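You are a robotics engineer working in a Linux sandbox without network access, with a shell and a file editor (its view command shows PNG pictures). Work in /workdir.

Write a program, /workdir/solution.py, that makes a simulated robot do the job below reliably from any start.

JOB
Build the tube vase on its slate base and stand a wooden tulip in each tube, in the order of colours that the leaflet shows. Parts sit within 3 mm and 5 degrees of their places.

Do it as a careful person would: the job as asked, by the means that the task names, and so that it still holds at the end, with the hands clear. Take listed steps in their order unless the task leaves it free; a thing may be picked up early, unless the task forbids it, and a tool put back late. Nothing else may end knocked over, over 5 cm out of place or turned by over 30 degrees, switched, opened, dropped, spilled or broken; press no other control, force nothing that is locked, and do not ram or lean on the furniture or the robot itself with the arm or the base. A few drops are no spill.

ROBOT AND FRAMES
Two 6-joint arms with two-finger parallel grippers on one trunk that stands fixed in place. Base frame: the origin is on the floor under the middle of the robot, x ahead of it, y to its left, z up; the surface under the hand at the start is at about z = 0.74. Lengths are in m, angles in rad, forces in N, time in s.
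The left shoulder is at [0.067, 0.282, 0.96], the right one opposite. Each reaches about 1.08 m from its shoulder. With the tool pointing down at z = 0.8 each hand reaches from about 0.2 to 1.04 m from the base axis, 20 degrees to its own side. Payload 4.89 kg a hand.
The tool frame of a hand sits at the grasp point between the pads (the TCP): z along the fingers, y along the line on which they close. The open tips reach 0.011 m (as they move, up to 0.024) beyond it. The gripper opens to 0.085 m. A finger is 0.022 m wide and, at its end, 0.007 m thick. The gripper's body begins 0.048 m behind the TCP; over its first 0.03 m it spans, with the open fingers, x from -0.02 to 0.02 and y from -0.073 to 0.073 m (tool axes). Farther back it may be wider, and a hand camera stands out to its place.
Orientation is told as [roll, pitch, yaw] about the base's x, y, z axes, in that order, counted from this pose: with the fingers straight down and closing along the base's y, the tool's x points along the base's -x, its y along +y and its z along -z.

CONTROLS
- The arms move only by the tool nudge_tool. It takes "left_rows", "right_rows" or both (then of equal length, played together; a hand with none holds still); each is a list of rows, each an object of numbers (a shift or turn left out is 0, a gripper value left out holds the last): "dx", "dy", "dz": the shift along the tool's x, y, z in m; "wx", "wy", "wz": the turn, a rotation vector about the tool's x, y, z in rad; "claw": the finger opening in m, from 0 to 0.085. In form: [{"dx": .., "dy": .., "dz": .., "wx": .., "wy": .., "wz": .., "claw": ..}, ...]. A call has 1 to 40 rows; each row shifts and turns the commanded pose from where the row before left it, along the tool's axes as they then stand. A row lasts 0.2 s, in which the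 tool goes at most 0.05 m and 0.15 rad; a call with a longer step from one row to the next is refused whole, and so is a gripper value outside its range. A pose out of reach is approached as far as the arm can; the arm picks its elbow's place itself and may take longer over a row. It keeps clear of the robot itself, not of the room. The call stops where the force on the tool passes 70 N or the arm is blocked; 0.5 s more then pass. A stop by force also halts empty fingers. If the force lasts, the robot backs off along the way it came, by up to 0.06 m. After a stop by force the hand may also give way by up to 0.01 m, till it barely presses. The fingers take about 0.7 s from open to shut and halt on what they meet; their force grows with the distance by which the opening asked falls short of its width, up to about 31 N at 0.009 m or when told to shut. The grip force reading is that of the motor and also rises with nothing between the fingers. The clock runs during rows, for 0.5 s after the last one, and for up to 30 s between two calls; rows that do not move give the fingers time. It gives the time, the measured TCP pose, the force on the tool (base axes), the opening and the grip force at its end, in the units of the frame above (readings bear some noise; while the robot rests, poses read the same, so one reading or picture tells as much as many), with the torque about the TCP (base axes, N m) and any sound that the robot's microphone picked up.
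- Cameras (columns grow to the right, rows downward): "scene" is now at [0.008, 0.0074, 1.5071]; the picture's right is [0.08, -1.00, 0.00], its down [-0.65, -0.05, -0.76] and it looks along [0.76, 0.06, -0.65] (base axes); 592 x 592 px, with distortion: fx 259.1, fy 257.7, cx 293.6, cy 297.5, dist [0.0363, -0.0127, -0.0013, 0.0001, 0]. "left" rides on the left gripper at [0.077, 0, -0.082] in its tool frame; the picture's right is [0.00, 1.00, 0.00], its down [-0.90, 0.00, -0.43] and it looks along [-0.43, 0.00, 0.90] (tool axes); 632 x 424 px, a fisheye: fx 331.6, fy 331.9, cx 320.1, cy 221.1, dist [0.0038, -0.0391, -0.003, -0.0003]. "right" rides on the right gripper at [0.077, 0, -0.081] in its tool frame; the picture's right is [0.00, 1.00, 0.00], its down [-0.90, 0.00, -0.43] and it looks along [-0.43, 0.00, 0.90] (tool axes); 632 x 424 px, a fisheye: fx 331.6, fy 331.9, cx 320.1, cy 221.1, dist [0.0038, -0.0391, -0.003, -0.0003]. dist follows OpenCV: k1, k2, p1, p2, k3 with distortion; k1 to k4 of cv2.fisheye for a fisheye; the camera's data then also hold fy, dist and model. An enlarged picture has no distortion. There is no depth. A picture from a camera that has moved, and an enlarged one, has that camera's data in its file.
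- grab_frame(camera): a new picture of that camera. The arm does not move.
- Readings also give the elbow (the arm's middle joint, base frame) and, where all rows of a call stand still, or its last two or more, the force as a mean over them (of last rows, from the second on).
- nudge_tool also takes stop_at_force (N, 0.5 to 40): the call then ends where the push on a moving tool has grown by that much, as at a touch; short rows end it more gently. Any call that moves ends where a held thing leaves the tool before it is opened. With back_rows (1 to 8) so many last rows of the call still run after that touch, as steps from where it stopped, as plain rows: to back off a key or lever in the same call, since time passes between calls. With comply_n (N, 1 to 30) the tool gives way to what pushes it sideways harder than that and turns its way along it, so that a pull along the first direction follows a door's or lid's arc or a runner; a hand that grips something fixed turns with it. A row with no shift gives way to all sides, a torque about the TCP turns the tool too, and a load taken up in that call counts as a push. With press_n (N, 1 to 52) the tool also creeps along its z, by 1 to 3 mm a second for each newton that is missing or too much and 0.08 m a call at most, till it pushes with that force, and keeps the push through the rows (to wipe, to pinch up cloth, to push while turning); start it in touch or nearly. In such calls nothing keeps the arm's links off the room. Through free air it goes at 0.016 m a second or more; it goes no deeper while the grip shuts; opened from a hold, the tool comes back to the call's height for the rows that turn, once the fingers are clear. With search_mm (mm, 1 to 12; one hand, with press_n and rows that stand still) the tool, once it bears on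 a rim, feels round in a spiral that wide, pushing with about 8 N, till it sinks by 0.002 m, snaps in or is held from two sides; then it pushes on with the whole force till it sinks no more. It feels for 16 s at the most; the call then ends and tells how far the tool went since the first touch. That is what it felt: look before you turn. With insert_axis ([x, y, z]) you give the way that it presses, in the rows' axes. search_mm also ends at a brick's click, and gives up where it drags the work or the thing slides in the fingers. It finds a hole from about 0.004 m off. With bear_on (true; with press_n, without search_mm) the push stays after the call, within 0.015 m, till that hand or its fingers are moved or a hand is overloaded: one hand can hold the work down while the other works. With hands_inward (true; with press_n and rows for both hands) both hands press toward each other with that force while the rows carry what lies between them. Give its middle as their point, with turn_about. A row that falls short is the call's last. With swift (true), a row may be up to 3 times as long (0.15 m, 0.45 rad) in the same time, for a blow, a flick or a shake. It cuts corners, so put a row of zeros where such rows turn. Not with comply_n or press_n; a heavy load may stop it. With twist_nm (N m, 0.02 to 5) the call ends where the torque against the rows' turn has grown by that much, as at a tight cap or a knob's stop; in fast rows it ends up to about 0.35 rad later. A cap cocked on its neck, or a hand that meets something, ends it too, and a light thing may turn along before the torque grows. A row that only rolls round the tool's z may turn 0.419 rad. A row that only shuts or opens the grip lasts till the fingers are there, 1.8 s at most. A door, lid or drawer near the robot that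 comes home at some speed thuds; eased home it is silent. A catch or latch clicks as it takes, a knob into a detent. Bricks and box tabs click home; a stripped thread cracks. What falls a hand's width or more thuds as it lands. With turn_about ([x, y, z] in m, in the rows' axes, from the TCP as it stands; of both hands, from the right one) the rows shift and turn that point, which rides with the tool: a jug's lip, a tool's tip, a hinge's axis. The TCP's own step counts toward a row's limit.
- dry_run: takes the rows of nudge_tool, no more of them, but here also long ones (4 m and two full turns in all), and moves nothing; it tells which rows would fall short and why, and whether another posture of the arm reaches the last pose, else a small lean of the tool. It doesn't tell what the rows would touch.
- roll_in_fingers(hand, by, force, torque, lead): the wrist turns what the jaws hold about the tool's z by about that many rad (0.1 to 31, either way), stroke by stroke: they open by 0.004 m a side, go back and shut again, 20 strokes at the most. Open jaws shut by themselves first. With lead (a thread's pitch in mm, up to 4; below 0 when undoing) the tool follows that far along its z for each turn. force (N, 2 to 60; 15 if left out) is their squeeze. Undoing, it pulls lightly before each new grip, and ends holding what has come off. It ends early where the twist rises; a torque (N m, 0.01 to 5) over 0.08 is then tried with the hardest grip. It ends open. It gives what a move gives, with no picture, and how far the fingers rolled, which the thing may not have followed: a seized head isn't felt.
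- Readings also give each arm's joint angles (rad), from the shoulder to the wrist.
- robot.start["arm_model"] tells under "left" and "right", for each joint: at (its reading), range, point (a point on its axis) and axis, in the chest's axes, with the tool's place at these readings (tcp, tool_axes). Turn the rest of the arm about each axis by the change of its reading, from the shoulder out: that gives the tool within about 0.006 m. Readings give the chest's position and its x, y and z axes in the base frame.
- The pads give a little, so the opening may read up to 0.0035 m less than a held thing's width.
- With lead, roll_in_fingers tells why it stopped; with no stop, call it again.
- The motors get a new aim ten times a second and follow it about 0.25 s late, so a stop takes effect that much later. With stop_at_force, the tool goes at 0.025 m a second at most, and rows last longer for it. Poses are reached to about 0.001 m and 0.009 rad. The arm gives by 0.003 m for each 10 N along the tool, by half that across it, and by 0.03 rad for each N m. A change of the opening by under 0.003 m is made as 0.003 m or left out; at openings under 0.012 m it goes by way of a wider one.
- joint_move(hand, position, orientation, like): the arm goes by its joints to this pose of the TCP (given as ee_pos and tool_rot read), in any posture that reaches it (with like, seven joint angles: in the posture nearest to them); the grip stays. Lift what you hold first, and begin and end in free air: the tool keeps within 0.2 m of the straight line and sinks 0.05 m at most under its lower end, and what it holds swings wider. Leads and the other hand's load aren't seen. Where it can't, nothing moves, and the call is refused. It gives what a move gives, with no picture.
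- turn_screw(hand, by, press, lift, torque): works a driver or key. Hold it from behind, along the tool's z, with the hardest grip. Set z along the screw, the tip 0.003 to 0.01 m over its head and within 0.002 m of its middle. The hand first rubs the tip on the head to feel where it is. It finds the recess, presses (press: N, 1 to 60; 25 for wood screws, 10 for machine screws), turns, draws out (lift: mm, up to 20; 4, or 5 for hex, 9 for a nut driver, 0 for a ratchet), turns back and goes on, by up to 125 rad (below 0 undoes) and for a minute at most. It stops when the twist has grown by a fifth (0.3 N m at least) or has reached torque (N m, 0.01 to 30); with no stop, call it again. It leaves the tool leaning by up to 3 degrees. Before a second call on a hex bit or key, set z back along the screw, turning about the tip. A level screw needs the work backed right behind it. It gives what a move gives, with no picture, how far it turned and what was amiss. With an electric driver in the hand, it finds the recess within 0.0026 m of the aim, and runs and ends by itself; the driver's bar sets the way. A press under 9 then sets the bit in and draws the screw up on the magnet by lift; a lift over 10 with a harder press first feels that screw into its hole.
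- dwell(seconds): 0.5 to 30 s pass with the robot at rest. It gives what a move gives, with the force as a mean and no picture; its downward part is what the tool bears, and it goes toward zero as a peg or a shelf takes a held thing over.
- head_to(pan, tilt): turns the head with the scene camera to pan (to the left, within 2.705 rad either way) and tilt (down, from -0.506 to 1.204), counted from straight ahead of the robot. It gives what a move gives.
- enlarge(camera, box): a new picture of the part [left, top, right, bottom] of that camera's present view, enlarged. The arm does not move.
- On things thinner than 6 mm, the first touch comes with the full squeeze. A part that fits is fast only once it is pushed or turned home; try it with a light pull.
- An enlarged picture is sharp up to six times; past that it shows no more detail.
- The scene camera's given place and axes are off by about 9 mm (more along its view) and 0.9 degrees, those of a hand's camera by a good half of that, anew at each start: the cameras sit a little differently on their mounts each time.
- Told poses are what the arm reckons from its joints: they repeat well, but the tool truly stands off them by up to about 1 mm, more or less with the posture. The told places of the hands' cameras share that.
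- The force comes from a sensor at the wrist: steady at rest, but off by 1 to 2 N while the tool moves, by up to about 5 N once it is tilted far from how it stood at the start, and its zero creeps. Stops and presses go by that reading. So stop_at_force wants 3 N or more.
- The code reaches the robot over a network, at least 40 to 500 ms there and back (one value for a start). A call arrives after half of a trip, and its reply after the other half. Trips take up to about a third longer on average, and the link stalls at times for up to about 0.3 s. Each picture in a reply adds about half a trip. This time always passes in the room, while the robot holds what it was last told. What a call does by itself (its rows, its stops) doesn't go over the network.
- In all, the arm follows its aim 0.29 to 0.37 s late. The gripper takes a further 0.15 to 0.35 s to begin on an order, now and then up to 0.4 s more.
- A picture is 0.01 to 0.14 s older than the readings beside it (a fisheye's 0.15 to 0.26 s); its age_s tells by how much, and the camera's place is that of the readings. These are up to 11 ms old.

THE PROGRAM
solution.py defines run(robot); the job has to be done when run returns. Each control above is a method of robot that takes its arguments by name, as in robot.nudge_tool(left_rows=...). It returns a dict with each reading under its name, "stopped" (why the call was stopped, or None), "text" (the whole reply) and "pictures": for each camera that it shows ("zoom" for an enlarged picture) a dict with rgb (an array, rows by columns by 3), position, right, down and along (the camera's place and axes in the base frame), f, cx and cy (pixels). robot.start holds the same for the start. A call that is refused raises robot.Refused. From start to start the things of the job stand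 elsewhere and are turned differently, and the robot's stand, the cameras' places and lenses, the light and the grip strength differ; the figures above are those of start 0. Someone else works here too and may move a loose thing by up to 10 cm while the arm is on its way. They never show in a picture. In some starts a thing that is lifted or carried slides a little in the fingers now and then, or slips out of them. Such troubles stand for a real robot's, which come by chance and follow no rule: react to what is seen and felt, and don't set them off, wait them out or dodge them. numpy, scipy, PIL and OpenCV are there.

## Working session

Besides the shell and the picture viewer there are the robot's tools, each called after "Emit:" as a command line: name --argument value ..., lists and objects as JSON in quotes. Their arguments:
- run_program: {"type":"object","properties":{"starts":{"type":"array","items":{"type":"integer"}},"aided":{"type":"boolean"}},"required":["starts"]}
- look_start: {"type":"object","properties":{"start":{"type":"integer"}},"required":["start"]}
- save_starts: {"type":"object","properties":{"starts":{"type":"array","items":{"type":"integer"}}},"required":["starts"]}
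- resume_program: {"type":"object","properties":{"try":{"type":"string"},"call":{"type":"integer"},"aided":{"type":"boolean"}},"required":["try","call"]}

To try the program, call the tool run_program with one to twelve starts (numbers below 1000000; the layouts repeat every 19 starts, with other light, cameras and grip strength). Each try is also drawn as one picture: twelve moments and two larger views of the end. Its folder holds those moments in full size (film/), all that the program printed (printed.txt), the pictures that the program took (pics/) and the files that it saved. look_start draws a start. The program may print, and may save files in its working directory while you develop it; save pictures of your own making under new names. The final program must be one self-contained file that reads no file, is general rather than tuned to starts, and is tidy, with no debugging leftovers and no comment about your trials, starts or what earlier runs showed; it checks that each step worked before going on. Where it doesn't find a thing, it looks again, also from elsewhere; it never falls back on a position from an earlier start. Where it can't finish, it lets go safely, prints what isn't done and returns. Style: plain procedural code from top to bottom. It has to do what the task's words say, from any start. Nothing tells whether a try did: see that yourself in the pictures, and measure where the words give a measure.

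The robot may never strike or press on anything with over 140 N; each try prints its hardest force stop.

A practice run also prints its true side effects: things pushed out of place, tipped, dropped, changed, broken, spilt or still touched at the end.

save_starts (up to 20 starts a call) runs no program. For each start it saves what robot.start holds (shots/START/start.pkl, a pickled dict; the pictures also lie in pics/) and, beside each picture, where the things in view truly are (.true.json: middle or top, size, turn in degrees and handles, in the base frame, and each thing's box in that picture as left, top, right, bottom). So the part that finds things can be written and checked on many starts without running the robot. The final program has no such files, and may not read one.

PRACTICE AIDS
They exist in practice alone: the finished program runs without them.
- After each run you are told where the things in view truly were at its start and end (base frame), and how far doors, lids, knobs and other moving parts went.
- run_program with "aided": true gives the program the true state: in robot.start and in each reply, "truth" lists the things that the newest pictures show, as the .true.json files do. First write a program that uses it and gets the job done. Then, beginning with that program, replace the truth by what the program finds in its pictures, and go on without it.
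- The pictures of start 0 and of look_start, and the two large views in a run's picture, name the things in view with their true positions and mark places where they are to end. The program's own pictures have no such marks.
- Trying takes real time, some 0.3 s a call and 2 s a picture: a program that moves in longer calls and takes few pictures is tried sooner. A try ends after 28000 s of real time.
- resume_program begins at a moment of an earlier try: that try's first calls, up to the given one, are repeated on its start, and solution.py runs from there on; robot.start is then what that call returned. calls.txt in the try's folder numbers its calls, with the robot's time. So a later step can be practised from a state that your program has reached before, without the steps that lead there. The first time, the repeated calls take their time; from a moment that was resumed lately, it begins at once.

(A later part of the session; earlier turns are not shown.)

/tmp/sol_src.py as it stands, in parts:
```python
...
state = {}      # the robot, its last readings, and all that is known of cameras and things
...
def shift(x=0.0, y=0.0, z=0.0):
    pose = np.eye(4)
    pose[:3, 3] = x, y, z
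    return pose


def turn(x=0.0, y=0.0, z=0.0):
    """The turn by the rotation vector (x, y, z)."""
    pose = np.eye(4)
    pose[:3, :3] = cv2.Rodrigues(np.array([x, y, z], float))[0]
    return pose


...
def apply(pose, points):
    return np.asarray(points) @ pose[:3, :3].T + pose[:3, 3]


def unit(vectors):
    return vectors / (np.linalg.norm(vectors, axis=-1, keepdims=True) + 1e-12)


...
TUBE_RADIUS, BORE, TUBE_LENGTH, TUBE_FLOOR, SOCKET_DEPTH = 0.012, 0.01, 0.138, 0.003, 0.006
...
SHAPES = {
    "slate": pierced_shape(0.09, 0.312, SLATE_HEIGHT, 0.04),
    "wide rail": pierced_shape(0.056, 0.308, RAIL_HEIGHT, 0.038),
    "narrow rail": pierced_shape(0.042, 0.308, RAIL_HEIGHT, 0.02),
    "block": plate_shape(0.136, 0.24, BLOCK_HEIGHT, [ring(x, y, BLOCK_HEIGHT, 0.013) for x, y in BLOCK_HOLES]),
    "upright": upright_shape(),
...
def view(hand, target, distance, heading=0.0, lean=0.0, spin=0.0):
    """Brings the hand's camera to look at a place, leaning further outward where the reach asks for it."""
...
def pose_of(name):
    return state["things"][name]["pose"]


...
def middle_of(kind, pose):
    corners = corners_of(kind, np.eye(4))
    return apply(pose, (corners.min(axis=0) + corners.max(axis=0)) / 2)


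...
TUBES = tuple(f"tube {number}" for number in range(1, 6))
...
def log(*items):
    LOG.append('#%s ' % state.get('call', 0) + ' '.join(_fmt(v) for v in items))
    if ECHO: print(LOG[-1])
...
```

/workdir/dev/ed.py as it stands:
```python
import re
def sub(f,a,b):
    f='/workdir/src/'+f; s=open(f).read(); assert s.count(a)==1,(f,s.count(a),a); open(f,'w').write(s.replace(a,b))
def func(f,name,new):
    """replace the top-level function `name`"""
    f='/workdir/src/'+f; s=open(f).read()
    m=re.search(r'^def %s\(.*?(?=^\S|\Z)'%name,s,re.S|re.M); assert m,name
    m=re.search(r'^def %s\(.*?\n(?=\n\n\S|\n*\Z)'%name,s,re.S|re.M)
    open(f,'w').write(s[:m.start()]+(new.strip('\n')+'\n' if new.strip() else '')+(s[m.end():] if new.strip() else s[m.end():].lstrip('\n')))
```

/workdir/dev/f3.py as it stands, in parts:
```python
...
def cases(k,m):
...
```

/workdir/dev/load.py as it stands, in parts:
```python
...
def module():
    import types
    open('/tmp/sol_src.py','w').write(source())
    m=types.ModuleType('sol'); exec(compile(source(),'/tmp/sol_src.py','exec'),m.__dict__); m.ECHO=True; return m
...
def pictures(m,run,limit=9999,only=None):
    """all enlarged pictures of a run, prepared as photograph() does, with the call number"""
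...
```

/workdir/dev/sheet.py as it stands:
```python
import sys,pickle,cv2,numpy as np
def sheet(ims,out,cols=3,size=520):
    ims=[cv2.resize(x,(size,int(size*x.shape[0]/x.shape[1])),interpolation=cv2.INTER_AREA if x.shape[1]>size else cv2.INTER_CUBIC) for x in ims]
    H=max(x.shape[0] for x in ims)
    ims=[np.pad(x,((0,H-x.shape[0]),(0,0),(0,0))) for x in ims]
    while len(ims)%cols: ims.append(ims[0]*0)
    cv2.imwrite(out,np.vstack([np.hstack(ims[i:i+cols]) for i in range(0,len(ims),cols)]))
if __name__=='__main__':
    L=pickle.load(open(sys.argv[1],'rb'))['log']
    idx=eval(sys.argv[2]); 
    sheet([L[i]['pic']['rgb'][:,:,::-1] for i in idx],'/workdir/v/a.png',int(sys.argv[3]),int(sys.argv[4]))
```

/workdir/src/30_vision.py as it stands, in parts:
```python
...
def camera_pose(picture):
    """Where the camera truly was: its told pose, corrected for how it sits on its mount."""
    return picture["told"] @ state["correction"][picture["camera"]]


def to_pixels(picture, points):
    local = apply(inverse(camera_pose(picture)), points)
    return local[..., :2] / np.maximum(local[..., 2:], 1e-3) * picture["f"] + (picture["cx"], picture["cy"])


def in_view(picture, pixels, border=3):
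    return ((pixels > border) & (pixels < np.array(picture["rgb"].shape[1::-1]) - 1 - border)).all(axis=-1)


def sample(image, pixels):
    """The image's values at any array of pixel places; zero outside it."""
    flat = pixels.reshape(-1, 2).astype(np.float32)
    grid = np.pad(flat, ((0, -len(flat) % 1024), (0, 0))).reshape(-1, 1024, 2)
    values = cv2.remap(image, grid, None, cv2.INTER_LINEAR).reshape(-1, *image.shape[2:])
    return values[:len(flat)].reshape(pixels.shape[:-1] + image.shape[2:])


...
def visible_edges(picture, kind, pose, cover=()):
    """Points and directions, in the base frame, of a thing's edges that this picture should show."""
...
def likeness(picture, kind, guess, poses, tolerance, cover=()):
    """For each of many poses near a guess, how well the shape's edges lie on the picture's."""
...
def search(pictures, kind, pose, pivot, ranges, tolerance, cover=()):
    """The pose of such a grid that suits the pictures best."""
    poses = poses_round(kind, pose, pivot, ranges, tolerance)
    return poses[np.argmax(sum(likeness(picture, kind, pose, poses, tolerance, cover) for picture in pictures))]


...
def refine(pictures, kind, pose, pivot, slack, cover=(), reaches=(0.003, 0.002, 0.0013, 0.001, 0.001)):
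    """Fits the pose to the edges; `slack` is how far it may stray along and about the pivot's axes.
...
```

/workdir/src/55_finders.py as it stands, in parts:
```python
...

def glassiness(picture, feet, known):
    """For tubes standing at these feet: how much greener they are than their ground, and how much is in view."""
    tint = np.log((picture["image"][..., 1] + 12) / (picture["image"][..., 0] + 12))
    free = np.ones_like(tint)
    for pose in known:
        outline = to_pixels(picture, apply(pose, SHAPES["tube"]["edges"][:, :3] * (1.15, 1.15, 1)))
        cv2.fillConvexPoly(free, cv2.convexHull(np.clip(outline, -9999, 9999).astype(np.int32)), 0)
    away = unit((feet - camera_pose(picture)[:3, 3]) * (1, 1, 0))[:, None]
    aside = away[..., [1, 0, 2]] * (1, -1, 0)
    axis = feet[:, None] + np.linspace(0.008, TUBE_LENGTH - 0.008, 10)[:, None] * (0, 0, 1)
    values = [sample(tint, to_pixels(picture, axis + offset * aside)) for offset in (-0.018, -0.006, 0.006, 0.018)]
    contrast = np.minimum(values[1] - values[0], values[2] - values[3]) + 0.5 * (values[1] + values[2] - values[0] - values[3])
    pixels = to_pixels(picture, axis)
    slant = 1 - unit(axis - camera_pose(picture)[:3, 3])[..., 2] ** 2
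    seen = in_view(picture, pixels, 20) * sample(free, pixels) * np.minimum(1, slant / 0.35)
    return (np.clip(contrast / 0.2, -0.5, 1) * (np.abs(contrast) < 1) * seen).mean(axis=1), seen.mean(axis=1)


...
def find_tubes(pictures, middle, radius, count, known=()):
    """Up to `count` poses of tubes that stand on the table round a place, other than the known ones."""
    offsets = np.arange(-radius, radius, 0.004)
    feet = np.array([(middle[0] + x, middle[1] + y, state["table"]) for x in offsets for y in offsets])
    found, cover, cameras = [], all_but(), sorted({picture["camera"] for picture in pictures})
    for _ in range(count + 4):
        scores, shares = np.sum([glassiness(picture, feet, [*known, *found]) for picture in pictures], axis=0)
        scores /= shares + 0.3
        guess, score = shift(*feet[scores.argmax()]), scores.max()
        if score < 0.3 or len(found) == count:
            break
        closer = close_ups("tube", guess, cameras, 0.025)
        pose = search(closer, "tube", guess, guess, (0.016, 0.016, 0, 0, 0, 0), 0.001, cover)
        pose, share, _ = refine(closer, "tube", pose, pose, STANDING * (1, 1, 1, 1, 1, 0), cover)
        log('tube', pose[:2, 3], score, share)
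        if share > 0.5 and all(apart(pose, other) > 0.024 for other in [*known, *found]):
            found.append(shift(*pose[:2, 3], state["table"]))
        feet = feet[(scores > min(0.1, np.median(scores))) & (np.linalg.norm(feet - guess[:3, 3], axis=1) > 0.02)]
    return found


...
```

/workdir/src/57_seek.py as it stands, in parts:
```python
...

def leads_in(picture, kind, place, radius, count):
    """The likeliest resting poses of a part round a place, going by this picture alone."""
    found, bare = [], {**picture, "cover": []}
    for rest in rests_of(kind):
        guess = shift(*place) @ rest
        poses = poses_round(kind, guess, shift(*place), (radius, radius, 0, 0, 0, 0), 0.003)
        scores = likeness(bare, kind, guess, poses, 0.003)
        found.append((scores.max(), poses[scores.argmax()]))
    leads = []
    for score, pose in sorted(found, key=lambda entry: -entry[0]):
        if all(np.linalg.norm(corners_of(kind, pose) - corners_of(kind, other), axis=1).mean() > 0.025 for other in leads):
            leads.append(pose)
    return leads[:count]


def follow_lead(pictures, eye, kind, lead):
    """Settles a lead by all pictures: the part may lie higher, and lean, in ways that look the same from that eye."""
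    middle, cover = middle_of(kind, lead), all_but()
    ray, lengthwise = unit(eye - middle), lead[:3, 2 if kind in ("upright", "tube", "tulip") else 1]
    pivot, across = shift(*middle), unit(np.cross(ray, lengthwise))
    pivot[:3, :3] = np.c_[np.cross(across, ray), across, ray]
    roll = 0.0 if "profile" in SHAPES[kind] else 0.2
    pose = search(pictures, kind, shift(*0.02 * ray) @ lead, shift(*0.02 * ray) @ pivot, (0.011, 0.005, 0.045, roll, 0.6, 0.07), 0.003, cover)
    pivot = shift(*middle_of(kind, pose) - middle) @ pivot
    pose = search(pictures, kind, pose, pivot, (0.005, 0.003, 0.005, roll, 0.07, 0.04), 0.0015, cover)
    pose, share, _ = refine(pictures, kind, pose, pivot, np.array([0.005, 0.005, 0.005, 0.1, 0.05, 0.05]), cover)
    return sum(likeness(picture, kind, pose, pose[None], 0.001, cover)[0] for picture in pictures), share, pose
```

```bash
cd /workdir/dev && python - <<'E'
from ed import *
func('55_finders.py','glassiness','''
def glassiness(picture, poses, known):
    """For tubes in these poses: how much greener they are than their ground, and how much of them is in view."""
    tint = np.log((picture["image"][..., 1] + 12) / (picture["image"][..., 0] + 12))
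    free = np.ones_like(tint)
    for pose in known:
        outline = to_pixels(picture, apply(pose, SHAPES["tube"]["edges"][:, :3] * (1.15, 1.15, 1)))
        cv2.fillConvexPoly(free, cv2.convexHull(np.clip(outline, -9999, 9999).astype(np.int32)), 0)
    axis = poses[:, None, :3, 3] + np.linspace(0.008, TUBE_LENGTH - 0.008, 10)[:, None] * poses[:, None, :3, 2]
    aside = np.cross(unit(axis - camera_pose(picture)[:3, 3]), poses[:, None, :3, 2])
    values = [sample(tint, to_pixels(picture, axis + offset * unit(aside))) for offset in (-0.018, -0.006, 0.006, 0.018)]
    contrast = np.minimum(values[1] - values[0], values[2] - values[3]) + 0.5 * (values[1] + values[2] - values[0] - values[3])
    pixels = to_pixels(picture, axis)
    seen = in_view(picture, pixels, 20) * sample(free, pixels) * np.minimum(1, (aside ** 2).sum(axis=2) / 0.35)
    return (np.clip(contrast / 0.2, -0.5, 1) * (np.abs(contrast) < 1) * seen).mean(axis=1), seen.mean(axis=1)
''')
sub('55_finders.py','''    feet = np.array([(middle[0] + x, middle[1] + y, state["table"]) for x in offsets for y in offsets])''','''    feet = np.array([shift(middle[0] + x, middle[1] + y, state["table"]) for x in offsets for y in offsets])''')
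sub('55_finders.py','guess, score = shift(*feet[scores.argmax()]), scores.max()','guess, score = feet[scores.argmax()], scores.max()')
sub('55_finders.py','np.linalg.norm(feet - guess[:3, 3], axis=1)','np.linalg.norm(feet[:, :3, 3] - guess[:3, 3], axis=1)')
E
cat > f4.py <<'E'
from f3 import *
from sheet import sheet
ims=[]
for k in (61,62,64,65,67,68,69,70,71,73,75):
    m=module(); m.ECHO=False
    for name,kind,was,P,T,h in cases(k,m):
        if kind!='tube': break
        for t in T[:1]:
            best=None
            for yaw in np.radians(np.arange(0,360,2)):
                pose=m.shift(*t['centre'])@m.turn(z=yaw)@m.turn(y=np.radians(t['tilt']))@m.shift(z=-.069)
                s=sum(m.likeness(p,'tube',pose,pose[None],0.001)[0] for p in P)
                if best is None or s>best[0]: best=(s,pose)
            pose=best[1]
            print(k,round(best[0],2),[np.round(np.ravel(m.glassiness(p,pose[None],[])),2) for p in P])
            for p in P:
                c=m.to_pixels(p,m.middle_of('tube',pose)); r=0.1*p['f']/np.linalg.norm(m.camera_pose(p)[:3,3]-pose[:3,3])
                M=np.array([[2*r/210,0,c[0]-r],[0,2*r/210,c[1]-r]]); ims.append(cv2.warpAffine(p['rgb'][:,:,::-1],M,(210,210),flags=cv2.INTER_CUBIC|cv2.WARP_INVERSE_MAP))
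        break
sheet(ims,'../v/a.png',9,210)
E
python f4.py
```

```text
61 0.27 [array([0.67, 1.  ]), array([-0.04,  1.  ]), array([0.51, 1.  ])]
62 0.65 [array([0.92, 1.  ]), array([0.84, 1.  ]), array([0.53, 1.  ])]
64 0.61 [array([0.92, 1.  ]), array([0.82, 1.  ]), array([0.87, 0.99])]
65 0.28 [array([0.66, 1.  ]), array([0.93, 1.  ]), array([0.6, 0.9])]
67 0.54 [array([0.28, 1.  ]), array([0.5, 1. ]), array([0.73, 1.  ])]
68 0.57 [array([0.84, 1.  ]), array([0.59, 1.  ]), array([0.29, 1.  ])]
69 0.79 [array([-0.1,  1. ]), array([-0.07,  1.  ]), array([0.63, 1.  ])]
70 0.55 [array([0.69, 1.  ]), array([0.22, 1.  ]), array([0.97, 1.  ])]
71 0.31 [array([0.65, 1.  ]), array([0.49, 1.  ]), array([-0.06,  0.49])]
73 0.44 [array([0.67, 1.  ]), array([0.31, 1.  ]), array([0.79, 1.  ])]
75 0.58 [array([0.41, 1.  ]), array([0.7, 1. ]), array([0.37, 1.  ])]
```

View /workdir/v/a.png

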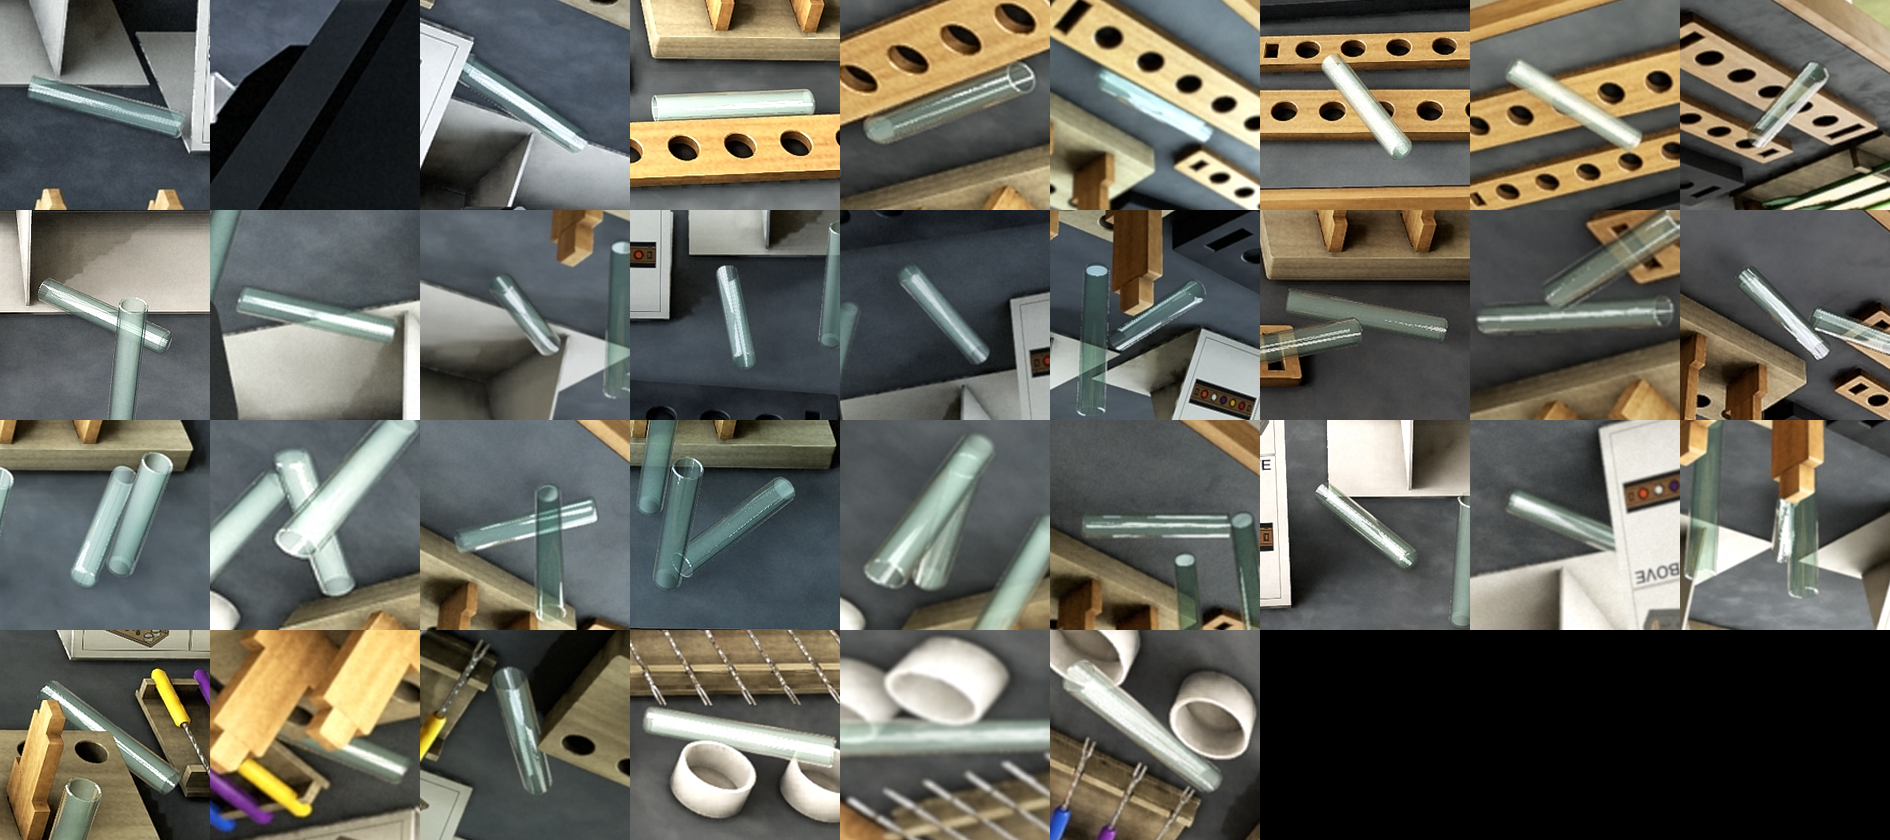

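```bash
cd /workdir/dev && python - <<'E'
from ed import *
sub('57_seek.py','''def leads_in(''','''def resemblance(picture, kind, guess, poses, tolerance, cover=()):
    """The likeness of the edges, and for a tube also that of its tint."""
    scores = likeness(picture, kind, guess, poses, tolerance, cover)
    if kind == "tube":
        scores += 0.3 * glassiness(picture, poses, [pose_of(name) for name in TUBES if pose_of(name) is not None])[0]
    return scores


def leads_in(''')
sub('57_seek.py','scores = likeness(bare, kind, guess, poses, 0.003)','scores = resemblance(bare, kind, guess, poses, 0.003)')
sub('57_seek.py','return sum(likeness(picture, kind, pose, pose[None], 0.001, cover)','return sum(resemblance(picture, kind, pose, pose[None], 0.001, cover)')
E
OMP_NUM_THREADS=1 timeout 560 python f3.py "[61,62,64,65,67,68,69,70,71,73,75]" tube
cat > f5.py <<'E'
from f3 import *
from sheet import sheet
ims=[]
for k in eval(sys.argv[1]):
    m=module(); m.ECHO=False
    for name,kind,was,P,T,h in cases(k,m):
        pose=pickle.load(open(f'/tmp/seek_{k}_tube.pkl','rb'))[0][4]
        for p in P[:int(sys.argv[2])]:
          for z in (0.005,0.133):
            at=m.apply(pose,(0,0,z)); c=m.to_pixels(p,at); r=0.022*p['f']/np.linalg.norm(m.camera_pose(p)[:3,3]-at); S=300
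            M=np.array([[2*r/S,0,c[0]-r],[0,2*r/S,c[1]-r]]); im=cv2.warpAffine(p['rgb'][:,:,::-1],M,(S,S),flags=cv2.INTER_CUBIC|cv2.WARP_INVERSE_MAP)
            for u,v in (m.to_pixels(p,m.visible_edges(p,'tube',pose)[0])-c+r)*S/2/r: cv2.circle(im,(int(u),int(v)),1,(255,0,255),-1)
            ims.append(im)
        break
sheet(ims,'../v/a.png',6,300)
E
python f5.py "[62,64,67,68,70,73]" 3
```

```text
61 tube 10s s0:0.81/0.38/11 l1:0.75/0.34/202 r0:0.73/0.37/12 l0:0.68/0.36/206 l2:0.66/0.34/186 s2:0.66/0.34/206 s1:0.36/0.31/215 r1:0.33/0.32/200 r2:0.24/0.30/118
62 tube 10s l0:1.35/0.41/4 s0:1.35/0.41/4 r0:1.08/0.34/140 l1:0.87/0.25/108 s1:0.80/0.24/139 l2:0.77/0.20/133 s2:0.66/0.21/135 r1:0.17/0.24/125 r2:0.15/0.28/158
64 tube 9s l0:1.36/0.34/1 r0:1.35/0.33/2 s0:1.35/0.34/1 s1:0.88/0.21/147 r2:0.83/0.24/61 s2:0.78/0.21/85 r1:0.77/0.24/63 l1:0.00/0.23/51 l2:-0.04/0.22/102
65 tube 10s r0:1.13/0.41/2 l0:0.83/0.38/4 s0:0.74/0.36/4 l1:0.34/0.28/94 s1:0.31/0.26/67 s2:0.29/0.24/86 r1:0.27/0.24/155 r2:0.19/0.27/168 l2:0.01/0.23/92
67 tube 10s r0:1.04/0.35/2 s2:1.02/0.40/1 l2:1.01/0.39/1 s0:0.69/0.26/221 r2:0.60/0.42/249 l1:0.47/0.31/290 l0:0.39/0.24/294 s1:0.25/0.28/231 r1:0.11/0.19/223
68 tube 10s l1:1.13/0.38/1 s0:1.11/0.37/1 r0:0.96/0.33/3 l2:0.96/0.31/3 l0:0.92/0.19/128 s2:0.91/0.24/247 r1:0.74/0.19/64 s1:0.39/0.20/201 r2:0.26/0.30/111
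69 tube 9s s1:1.18/0.27/257 r1:1.11/0.30/290 s0:1.09/0.25/229 l0:1.09/0.25/271 r0:0.94/0.32/283 l1:0.86/0.27/289 s2:0.54/0.19/208 r2:0.31/0.25/192 l2:0.26/0.18/236
70 tube 9s s0:1.02/0.37/1 r0:1.01/0.37/2 l2:1.00/0.27/97 s1:0.99/0.29/152 l0:0.98/0.29/152 r1:0.98/0.28/128 s2:0.37/0.26/184 r2:0.34/0.22/93 l1:0.03/0.00/176
71 tube 10s r1:0.71/0.28/153 l0:0.69/0.29/171 l2:0.64/0.33/1 s2:0.62/0.30/3 s0:0.61/0.37/155 l1:0.61/0.34/156 s1:0.59/0.32/154 r0:0.56/0.24/151 r2:0.31/0.23/212
73 tube 10s s1:1.08/0.41/1 l2:1.08/0.46/1 r0:1.07/0.45/1 l1:0.70/0.30/146 s2:0.58/0.31/111 r1:0.50/0.21/128 s0:0.33/0.30/62 r2:0.26/0.30/130 l0:0.26/0.32/118
75 tube 9s l1:1.00/0.32/3 s2:0.98/0.32/4 s1:0.60/0.23/162 l0:0.52/0.27/133 s0:0.48/0.22/136 l2:0.42/0.16/198 r2:0.41/0.23/150 r0:0.33/0.22/160 r1:0.31/0.28/137
```

View /workdir/v/a.png

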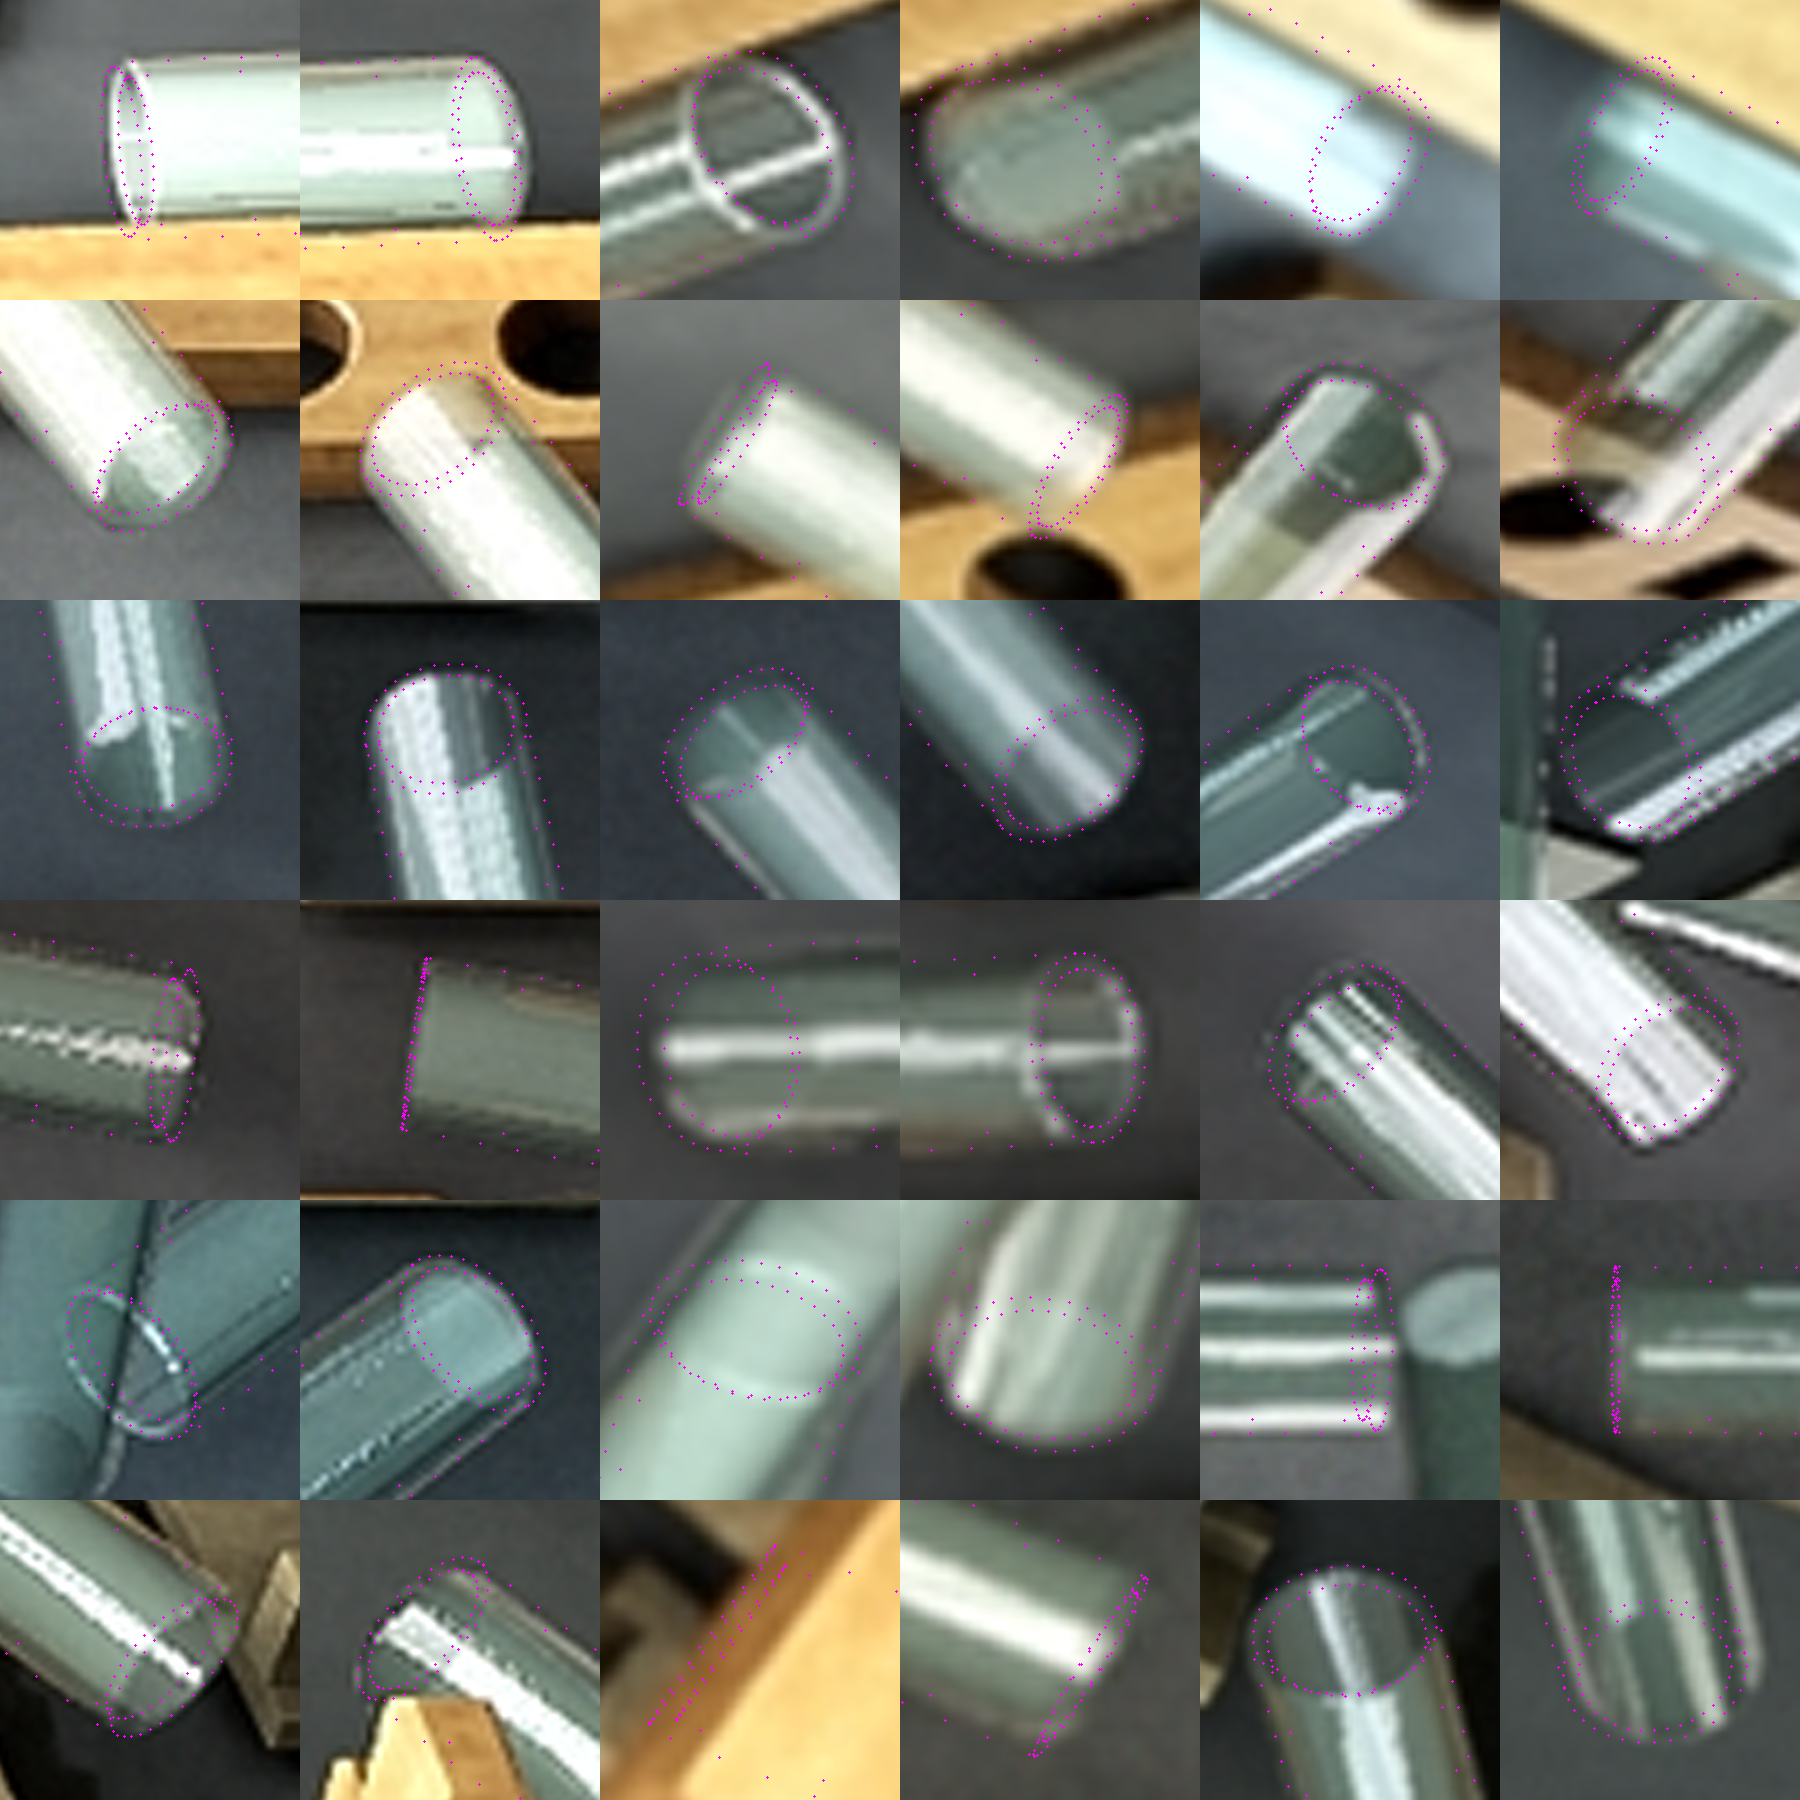

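```bash
cd /workdir/dev && grep -E "hold tube" ../runs/012_start40/log.txt ../runs/012_start41/log.txt | awk '{print $1}' | tr '\n' ' '; cat > f6.py <<'E'
from load import *
from sheet import sheet
ims=[]
for run in ('012_start40','012_start41','012_start39'):
    m=module(); m.ECHO=False
    calls=[int(l.split()[0][1:]) for l in open(f'/workdir/runs/{run}/log.txt') if ' hold tube' in l][0:7:3]
    P=pictures(m,run,only=set(calls))
    m.state['correction']=pickle.load(open(f'/workdir/runs/{run}/state.pkl','rb'))['correction']
    for p in P[:2]:
        t=max([t for t in p['truth'] if t['name']=='glass tube'],key=lambda t:t['centre'][2])
        g=m.shift(*t['centre'])@m.shift(z=-.069)
        pose=m.search([p],'tube',g,g,(.004,.004,.004,.03,.03,0),0.0007); pose,sh,_=m.refine([p],'tube',pose,pose,np.array([.003,.003,.003,.02,.02,0]))
        for z in (0.005,0.133):
            at=m.apply(pose,(0,0,z)); c=m.to_pixels(p,at); r=0.02*p['f']/np.linalg.norm(m.camera_pose(p)[:3,3]-at); S=400
            M=np.array([[2*r/S,0,c[0]-r],[0,2*r/S,c[1]-r]]); im=cv2.warpAffine(p['rgb'][:,:,::-1],M,(S,S),flags=cv2.INTER_CUBIC|cv2.WARP_INVERSE_MAP)
            for u,v in (m.to_pixels(p,m.visible_edges(p,'tube',pose)[0])-c+r)*S/2/r: cv2.circle(im,(int(u),int(v)),1,(255,0,255),-1)
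            ims.append(im)
        print(run,p['call'],p['f'],sh)
sheet(ims,'../v/a.png',4,400)
E
timeout 500 python f6.py
```

```text
../runs/012_start40/log.txt:#218 ../runs/012_start40/log.txt:#223 ../runs/012_start40/log.txt:#231 ../runs/012_start40/log.txt:#253 ../runs/012_start40/log.txt:#258 ../runs/012_start40/log.txt:#266 ../runs/012_start40/log.txt:#288 ../runs/012_start40/log.txt:#293 ../runs/012_start40/log.txt:#301 ../runs/012_start40/log.txt:#323 ../runs/012_start40/log.txt:#328 ../runs/012_start40/log.txt:#336 ../runs/012_start40/log.txt:#358 ../runs/012_start40/log.txt:#363 ../runs/012_start40/log.txt:#371 ../runs/012_start41/log.txt:#220 ../runs/012_start41/log.txt:#225 ../runs/012_start41/log.txt:#231 ../runs/012_start41/log.txt:#253 ../runs/012_start41/log.txt:#258 ../runs/012_start41/log.txt:#266 ../runs/012_start41/log.txt:#288 ../runs/012_start41/log.txt:#293 ../runs/012_start41/log.txt:#301 ../runs/012_start41/log.txt:#323 ../runs/012_start41/log.txt:#328 ../runs/012_start41/log.txt:#336 ../runs/012_start41/log.txt:#358 ../runs/012_start41/log.txt:#363 ../runs/012_start41/log.txt:#371 012_start40 218 668.9 0.74063265
012_start40 253 669.5 0.7234048
012_start41 220 652.5 0.7254837
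012_start41 253 222.2 0.51902556
012_start39 223 663.2 0.67161244
012_start39 258 229.9 0.61606324
```

View /workdir/v/a.png

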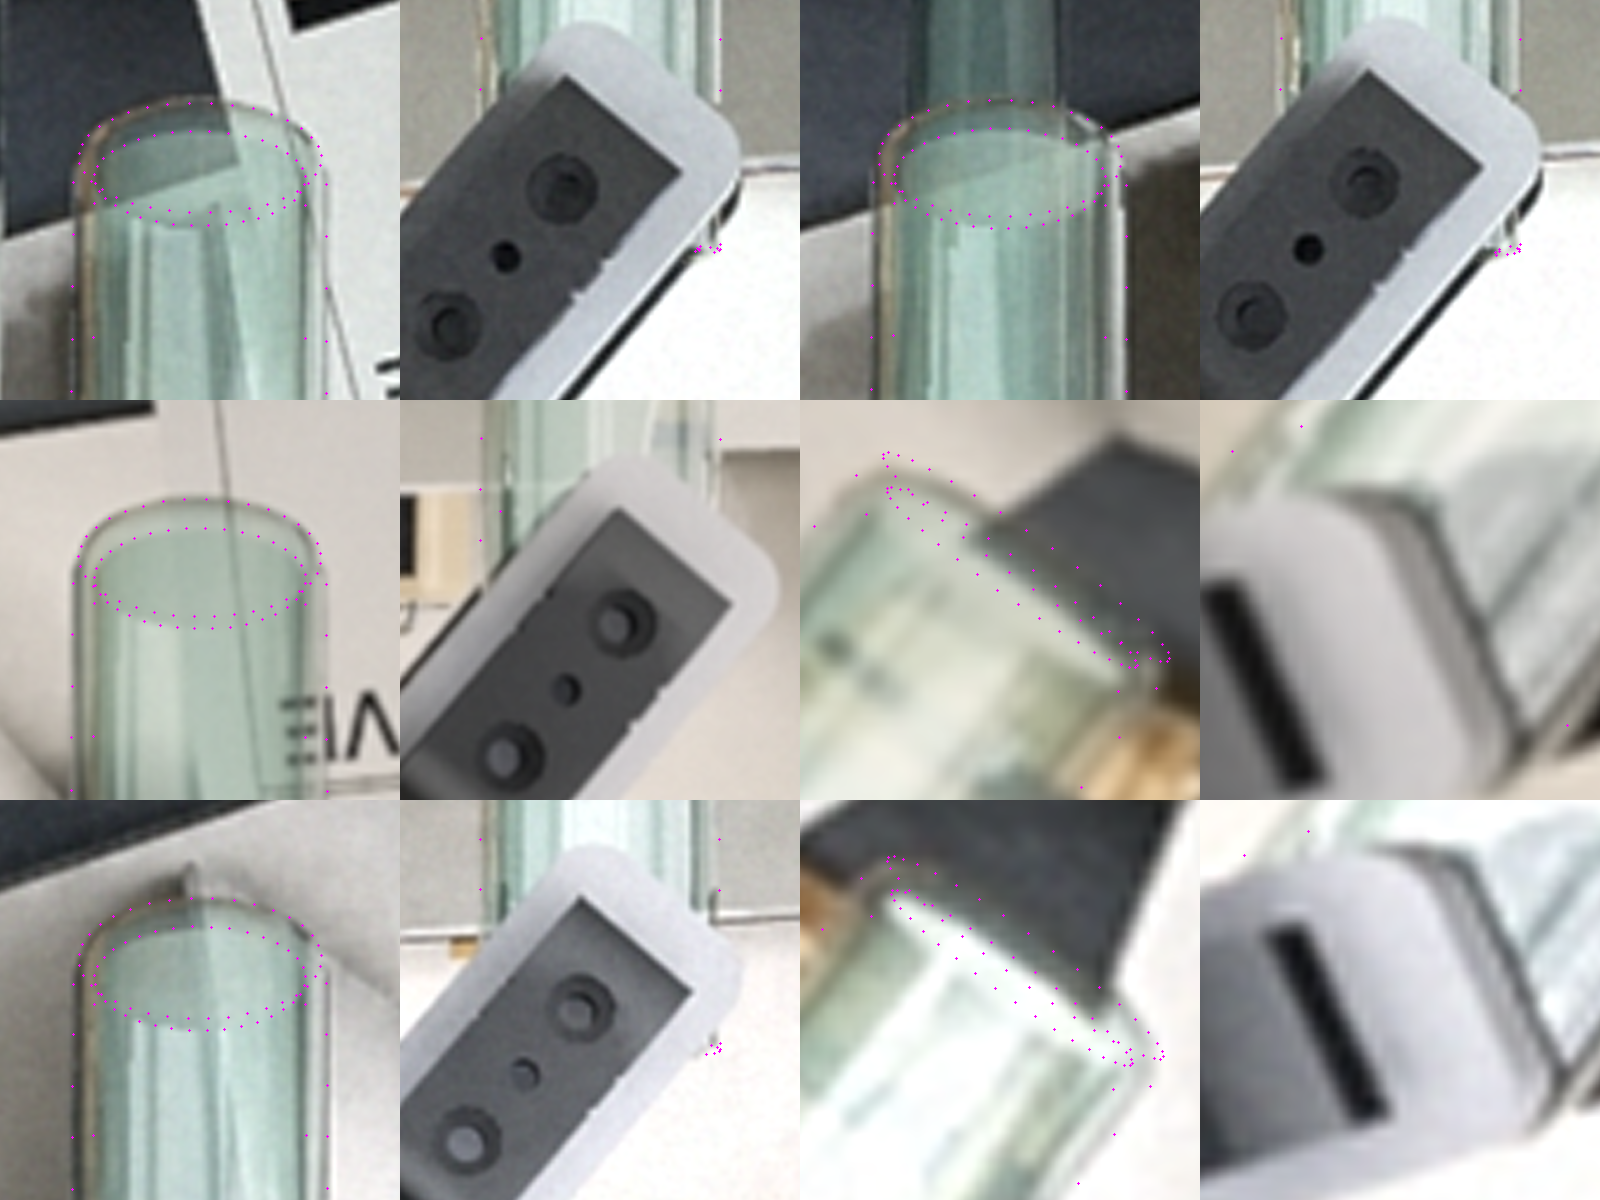

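```bash
cd /workdir/dev && python - <<'E'
from load import *
log=pickle.load(open('/workdir/runs/012_start0/rec.pkl','rb'))
for i in (285,286,287): r=log[i][2]; print(i,log[i][0],r.get('time_s'),r.get('right_finger_gap'),r.get('right_grip_force'),r.get('right_ee_pos'),[ (t['centre'],t['tilt']) for t in r.get('truth') or [] if t['name']=='glass tube' and t['centre'][1]<-0.25 and t['centre'][0]>0.7])
print(log[286][2]['text'][:900]); print(list(log[286][2]['pictures']))
E
cp -r ../src ../src_v1
```

```text
285 nudge_tool 496.9 0.024 30.6 [0.8989, -0.3106, 0.8833] [([0.909, -0.312, 0.809], 1)]
286 nudge_tool 498.5 0.0 24.7 [0.8989, -0.3106, 0.9281] [([0.872, -0.31, 0.804], 31)]
287 nudge_tool 499.8 0.0 24.8 [0.899, -0.3106, 0.928] [([0.846, -0.295, 0.779], 65)]
time_s: 498.5
left_ee_pos: [0.441, 0.2907, 1.2415]
left_tool_rot: [0.003, -0.297, -0.302]
left_wrist_force: [0.6, -0.2, 0.0]
left_moment: [0.05, 0.06, 0.03]
left_finger_gap: 0.0851
left_grip_force: 0.1
left_joint angles: [-0.08, -0.417, 0.0, 1.738, 1.597, 1.464, -0.367]
left_elbow: [-0.111, 0.3991, 1.3482]
right_ee_pos: [0.8989, -0.3106, 0.9281]
right_tool_rot: [0.0, -0.705, -0.001]
right_wrist_force: [0.7, -0.8, -1.1]
right_moment: [0.11, -0.02, 0.05]
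right_finger_gap: 0.0
right_grip_force: 24.7
right_joint angles: [-0.035, 0.73, 0.0, 1.464, 2.899, 1.55, -0.024]
right_elbow: [0.3431, -0.4229, 1.2769]
right joints allow a turn about the tool's z of: [2.967, -2.967]
chest position: [-0.0001, 0.0001, 0.9602]
chest axes: [[1.0, 0.0, 0.0], [0.0, 1.0, 0.0], [0.0, 0.0, 1.0]]
head pan, tilt: [0.002, 0.649]
stopped in row 5 (right hand): the held thing left the tool; the commanded pose is now th
[]
```

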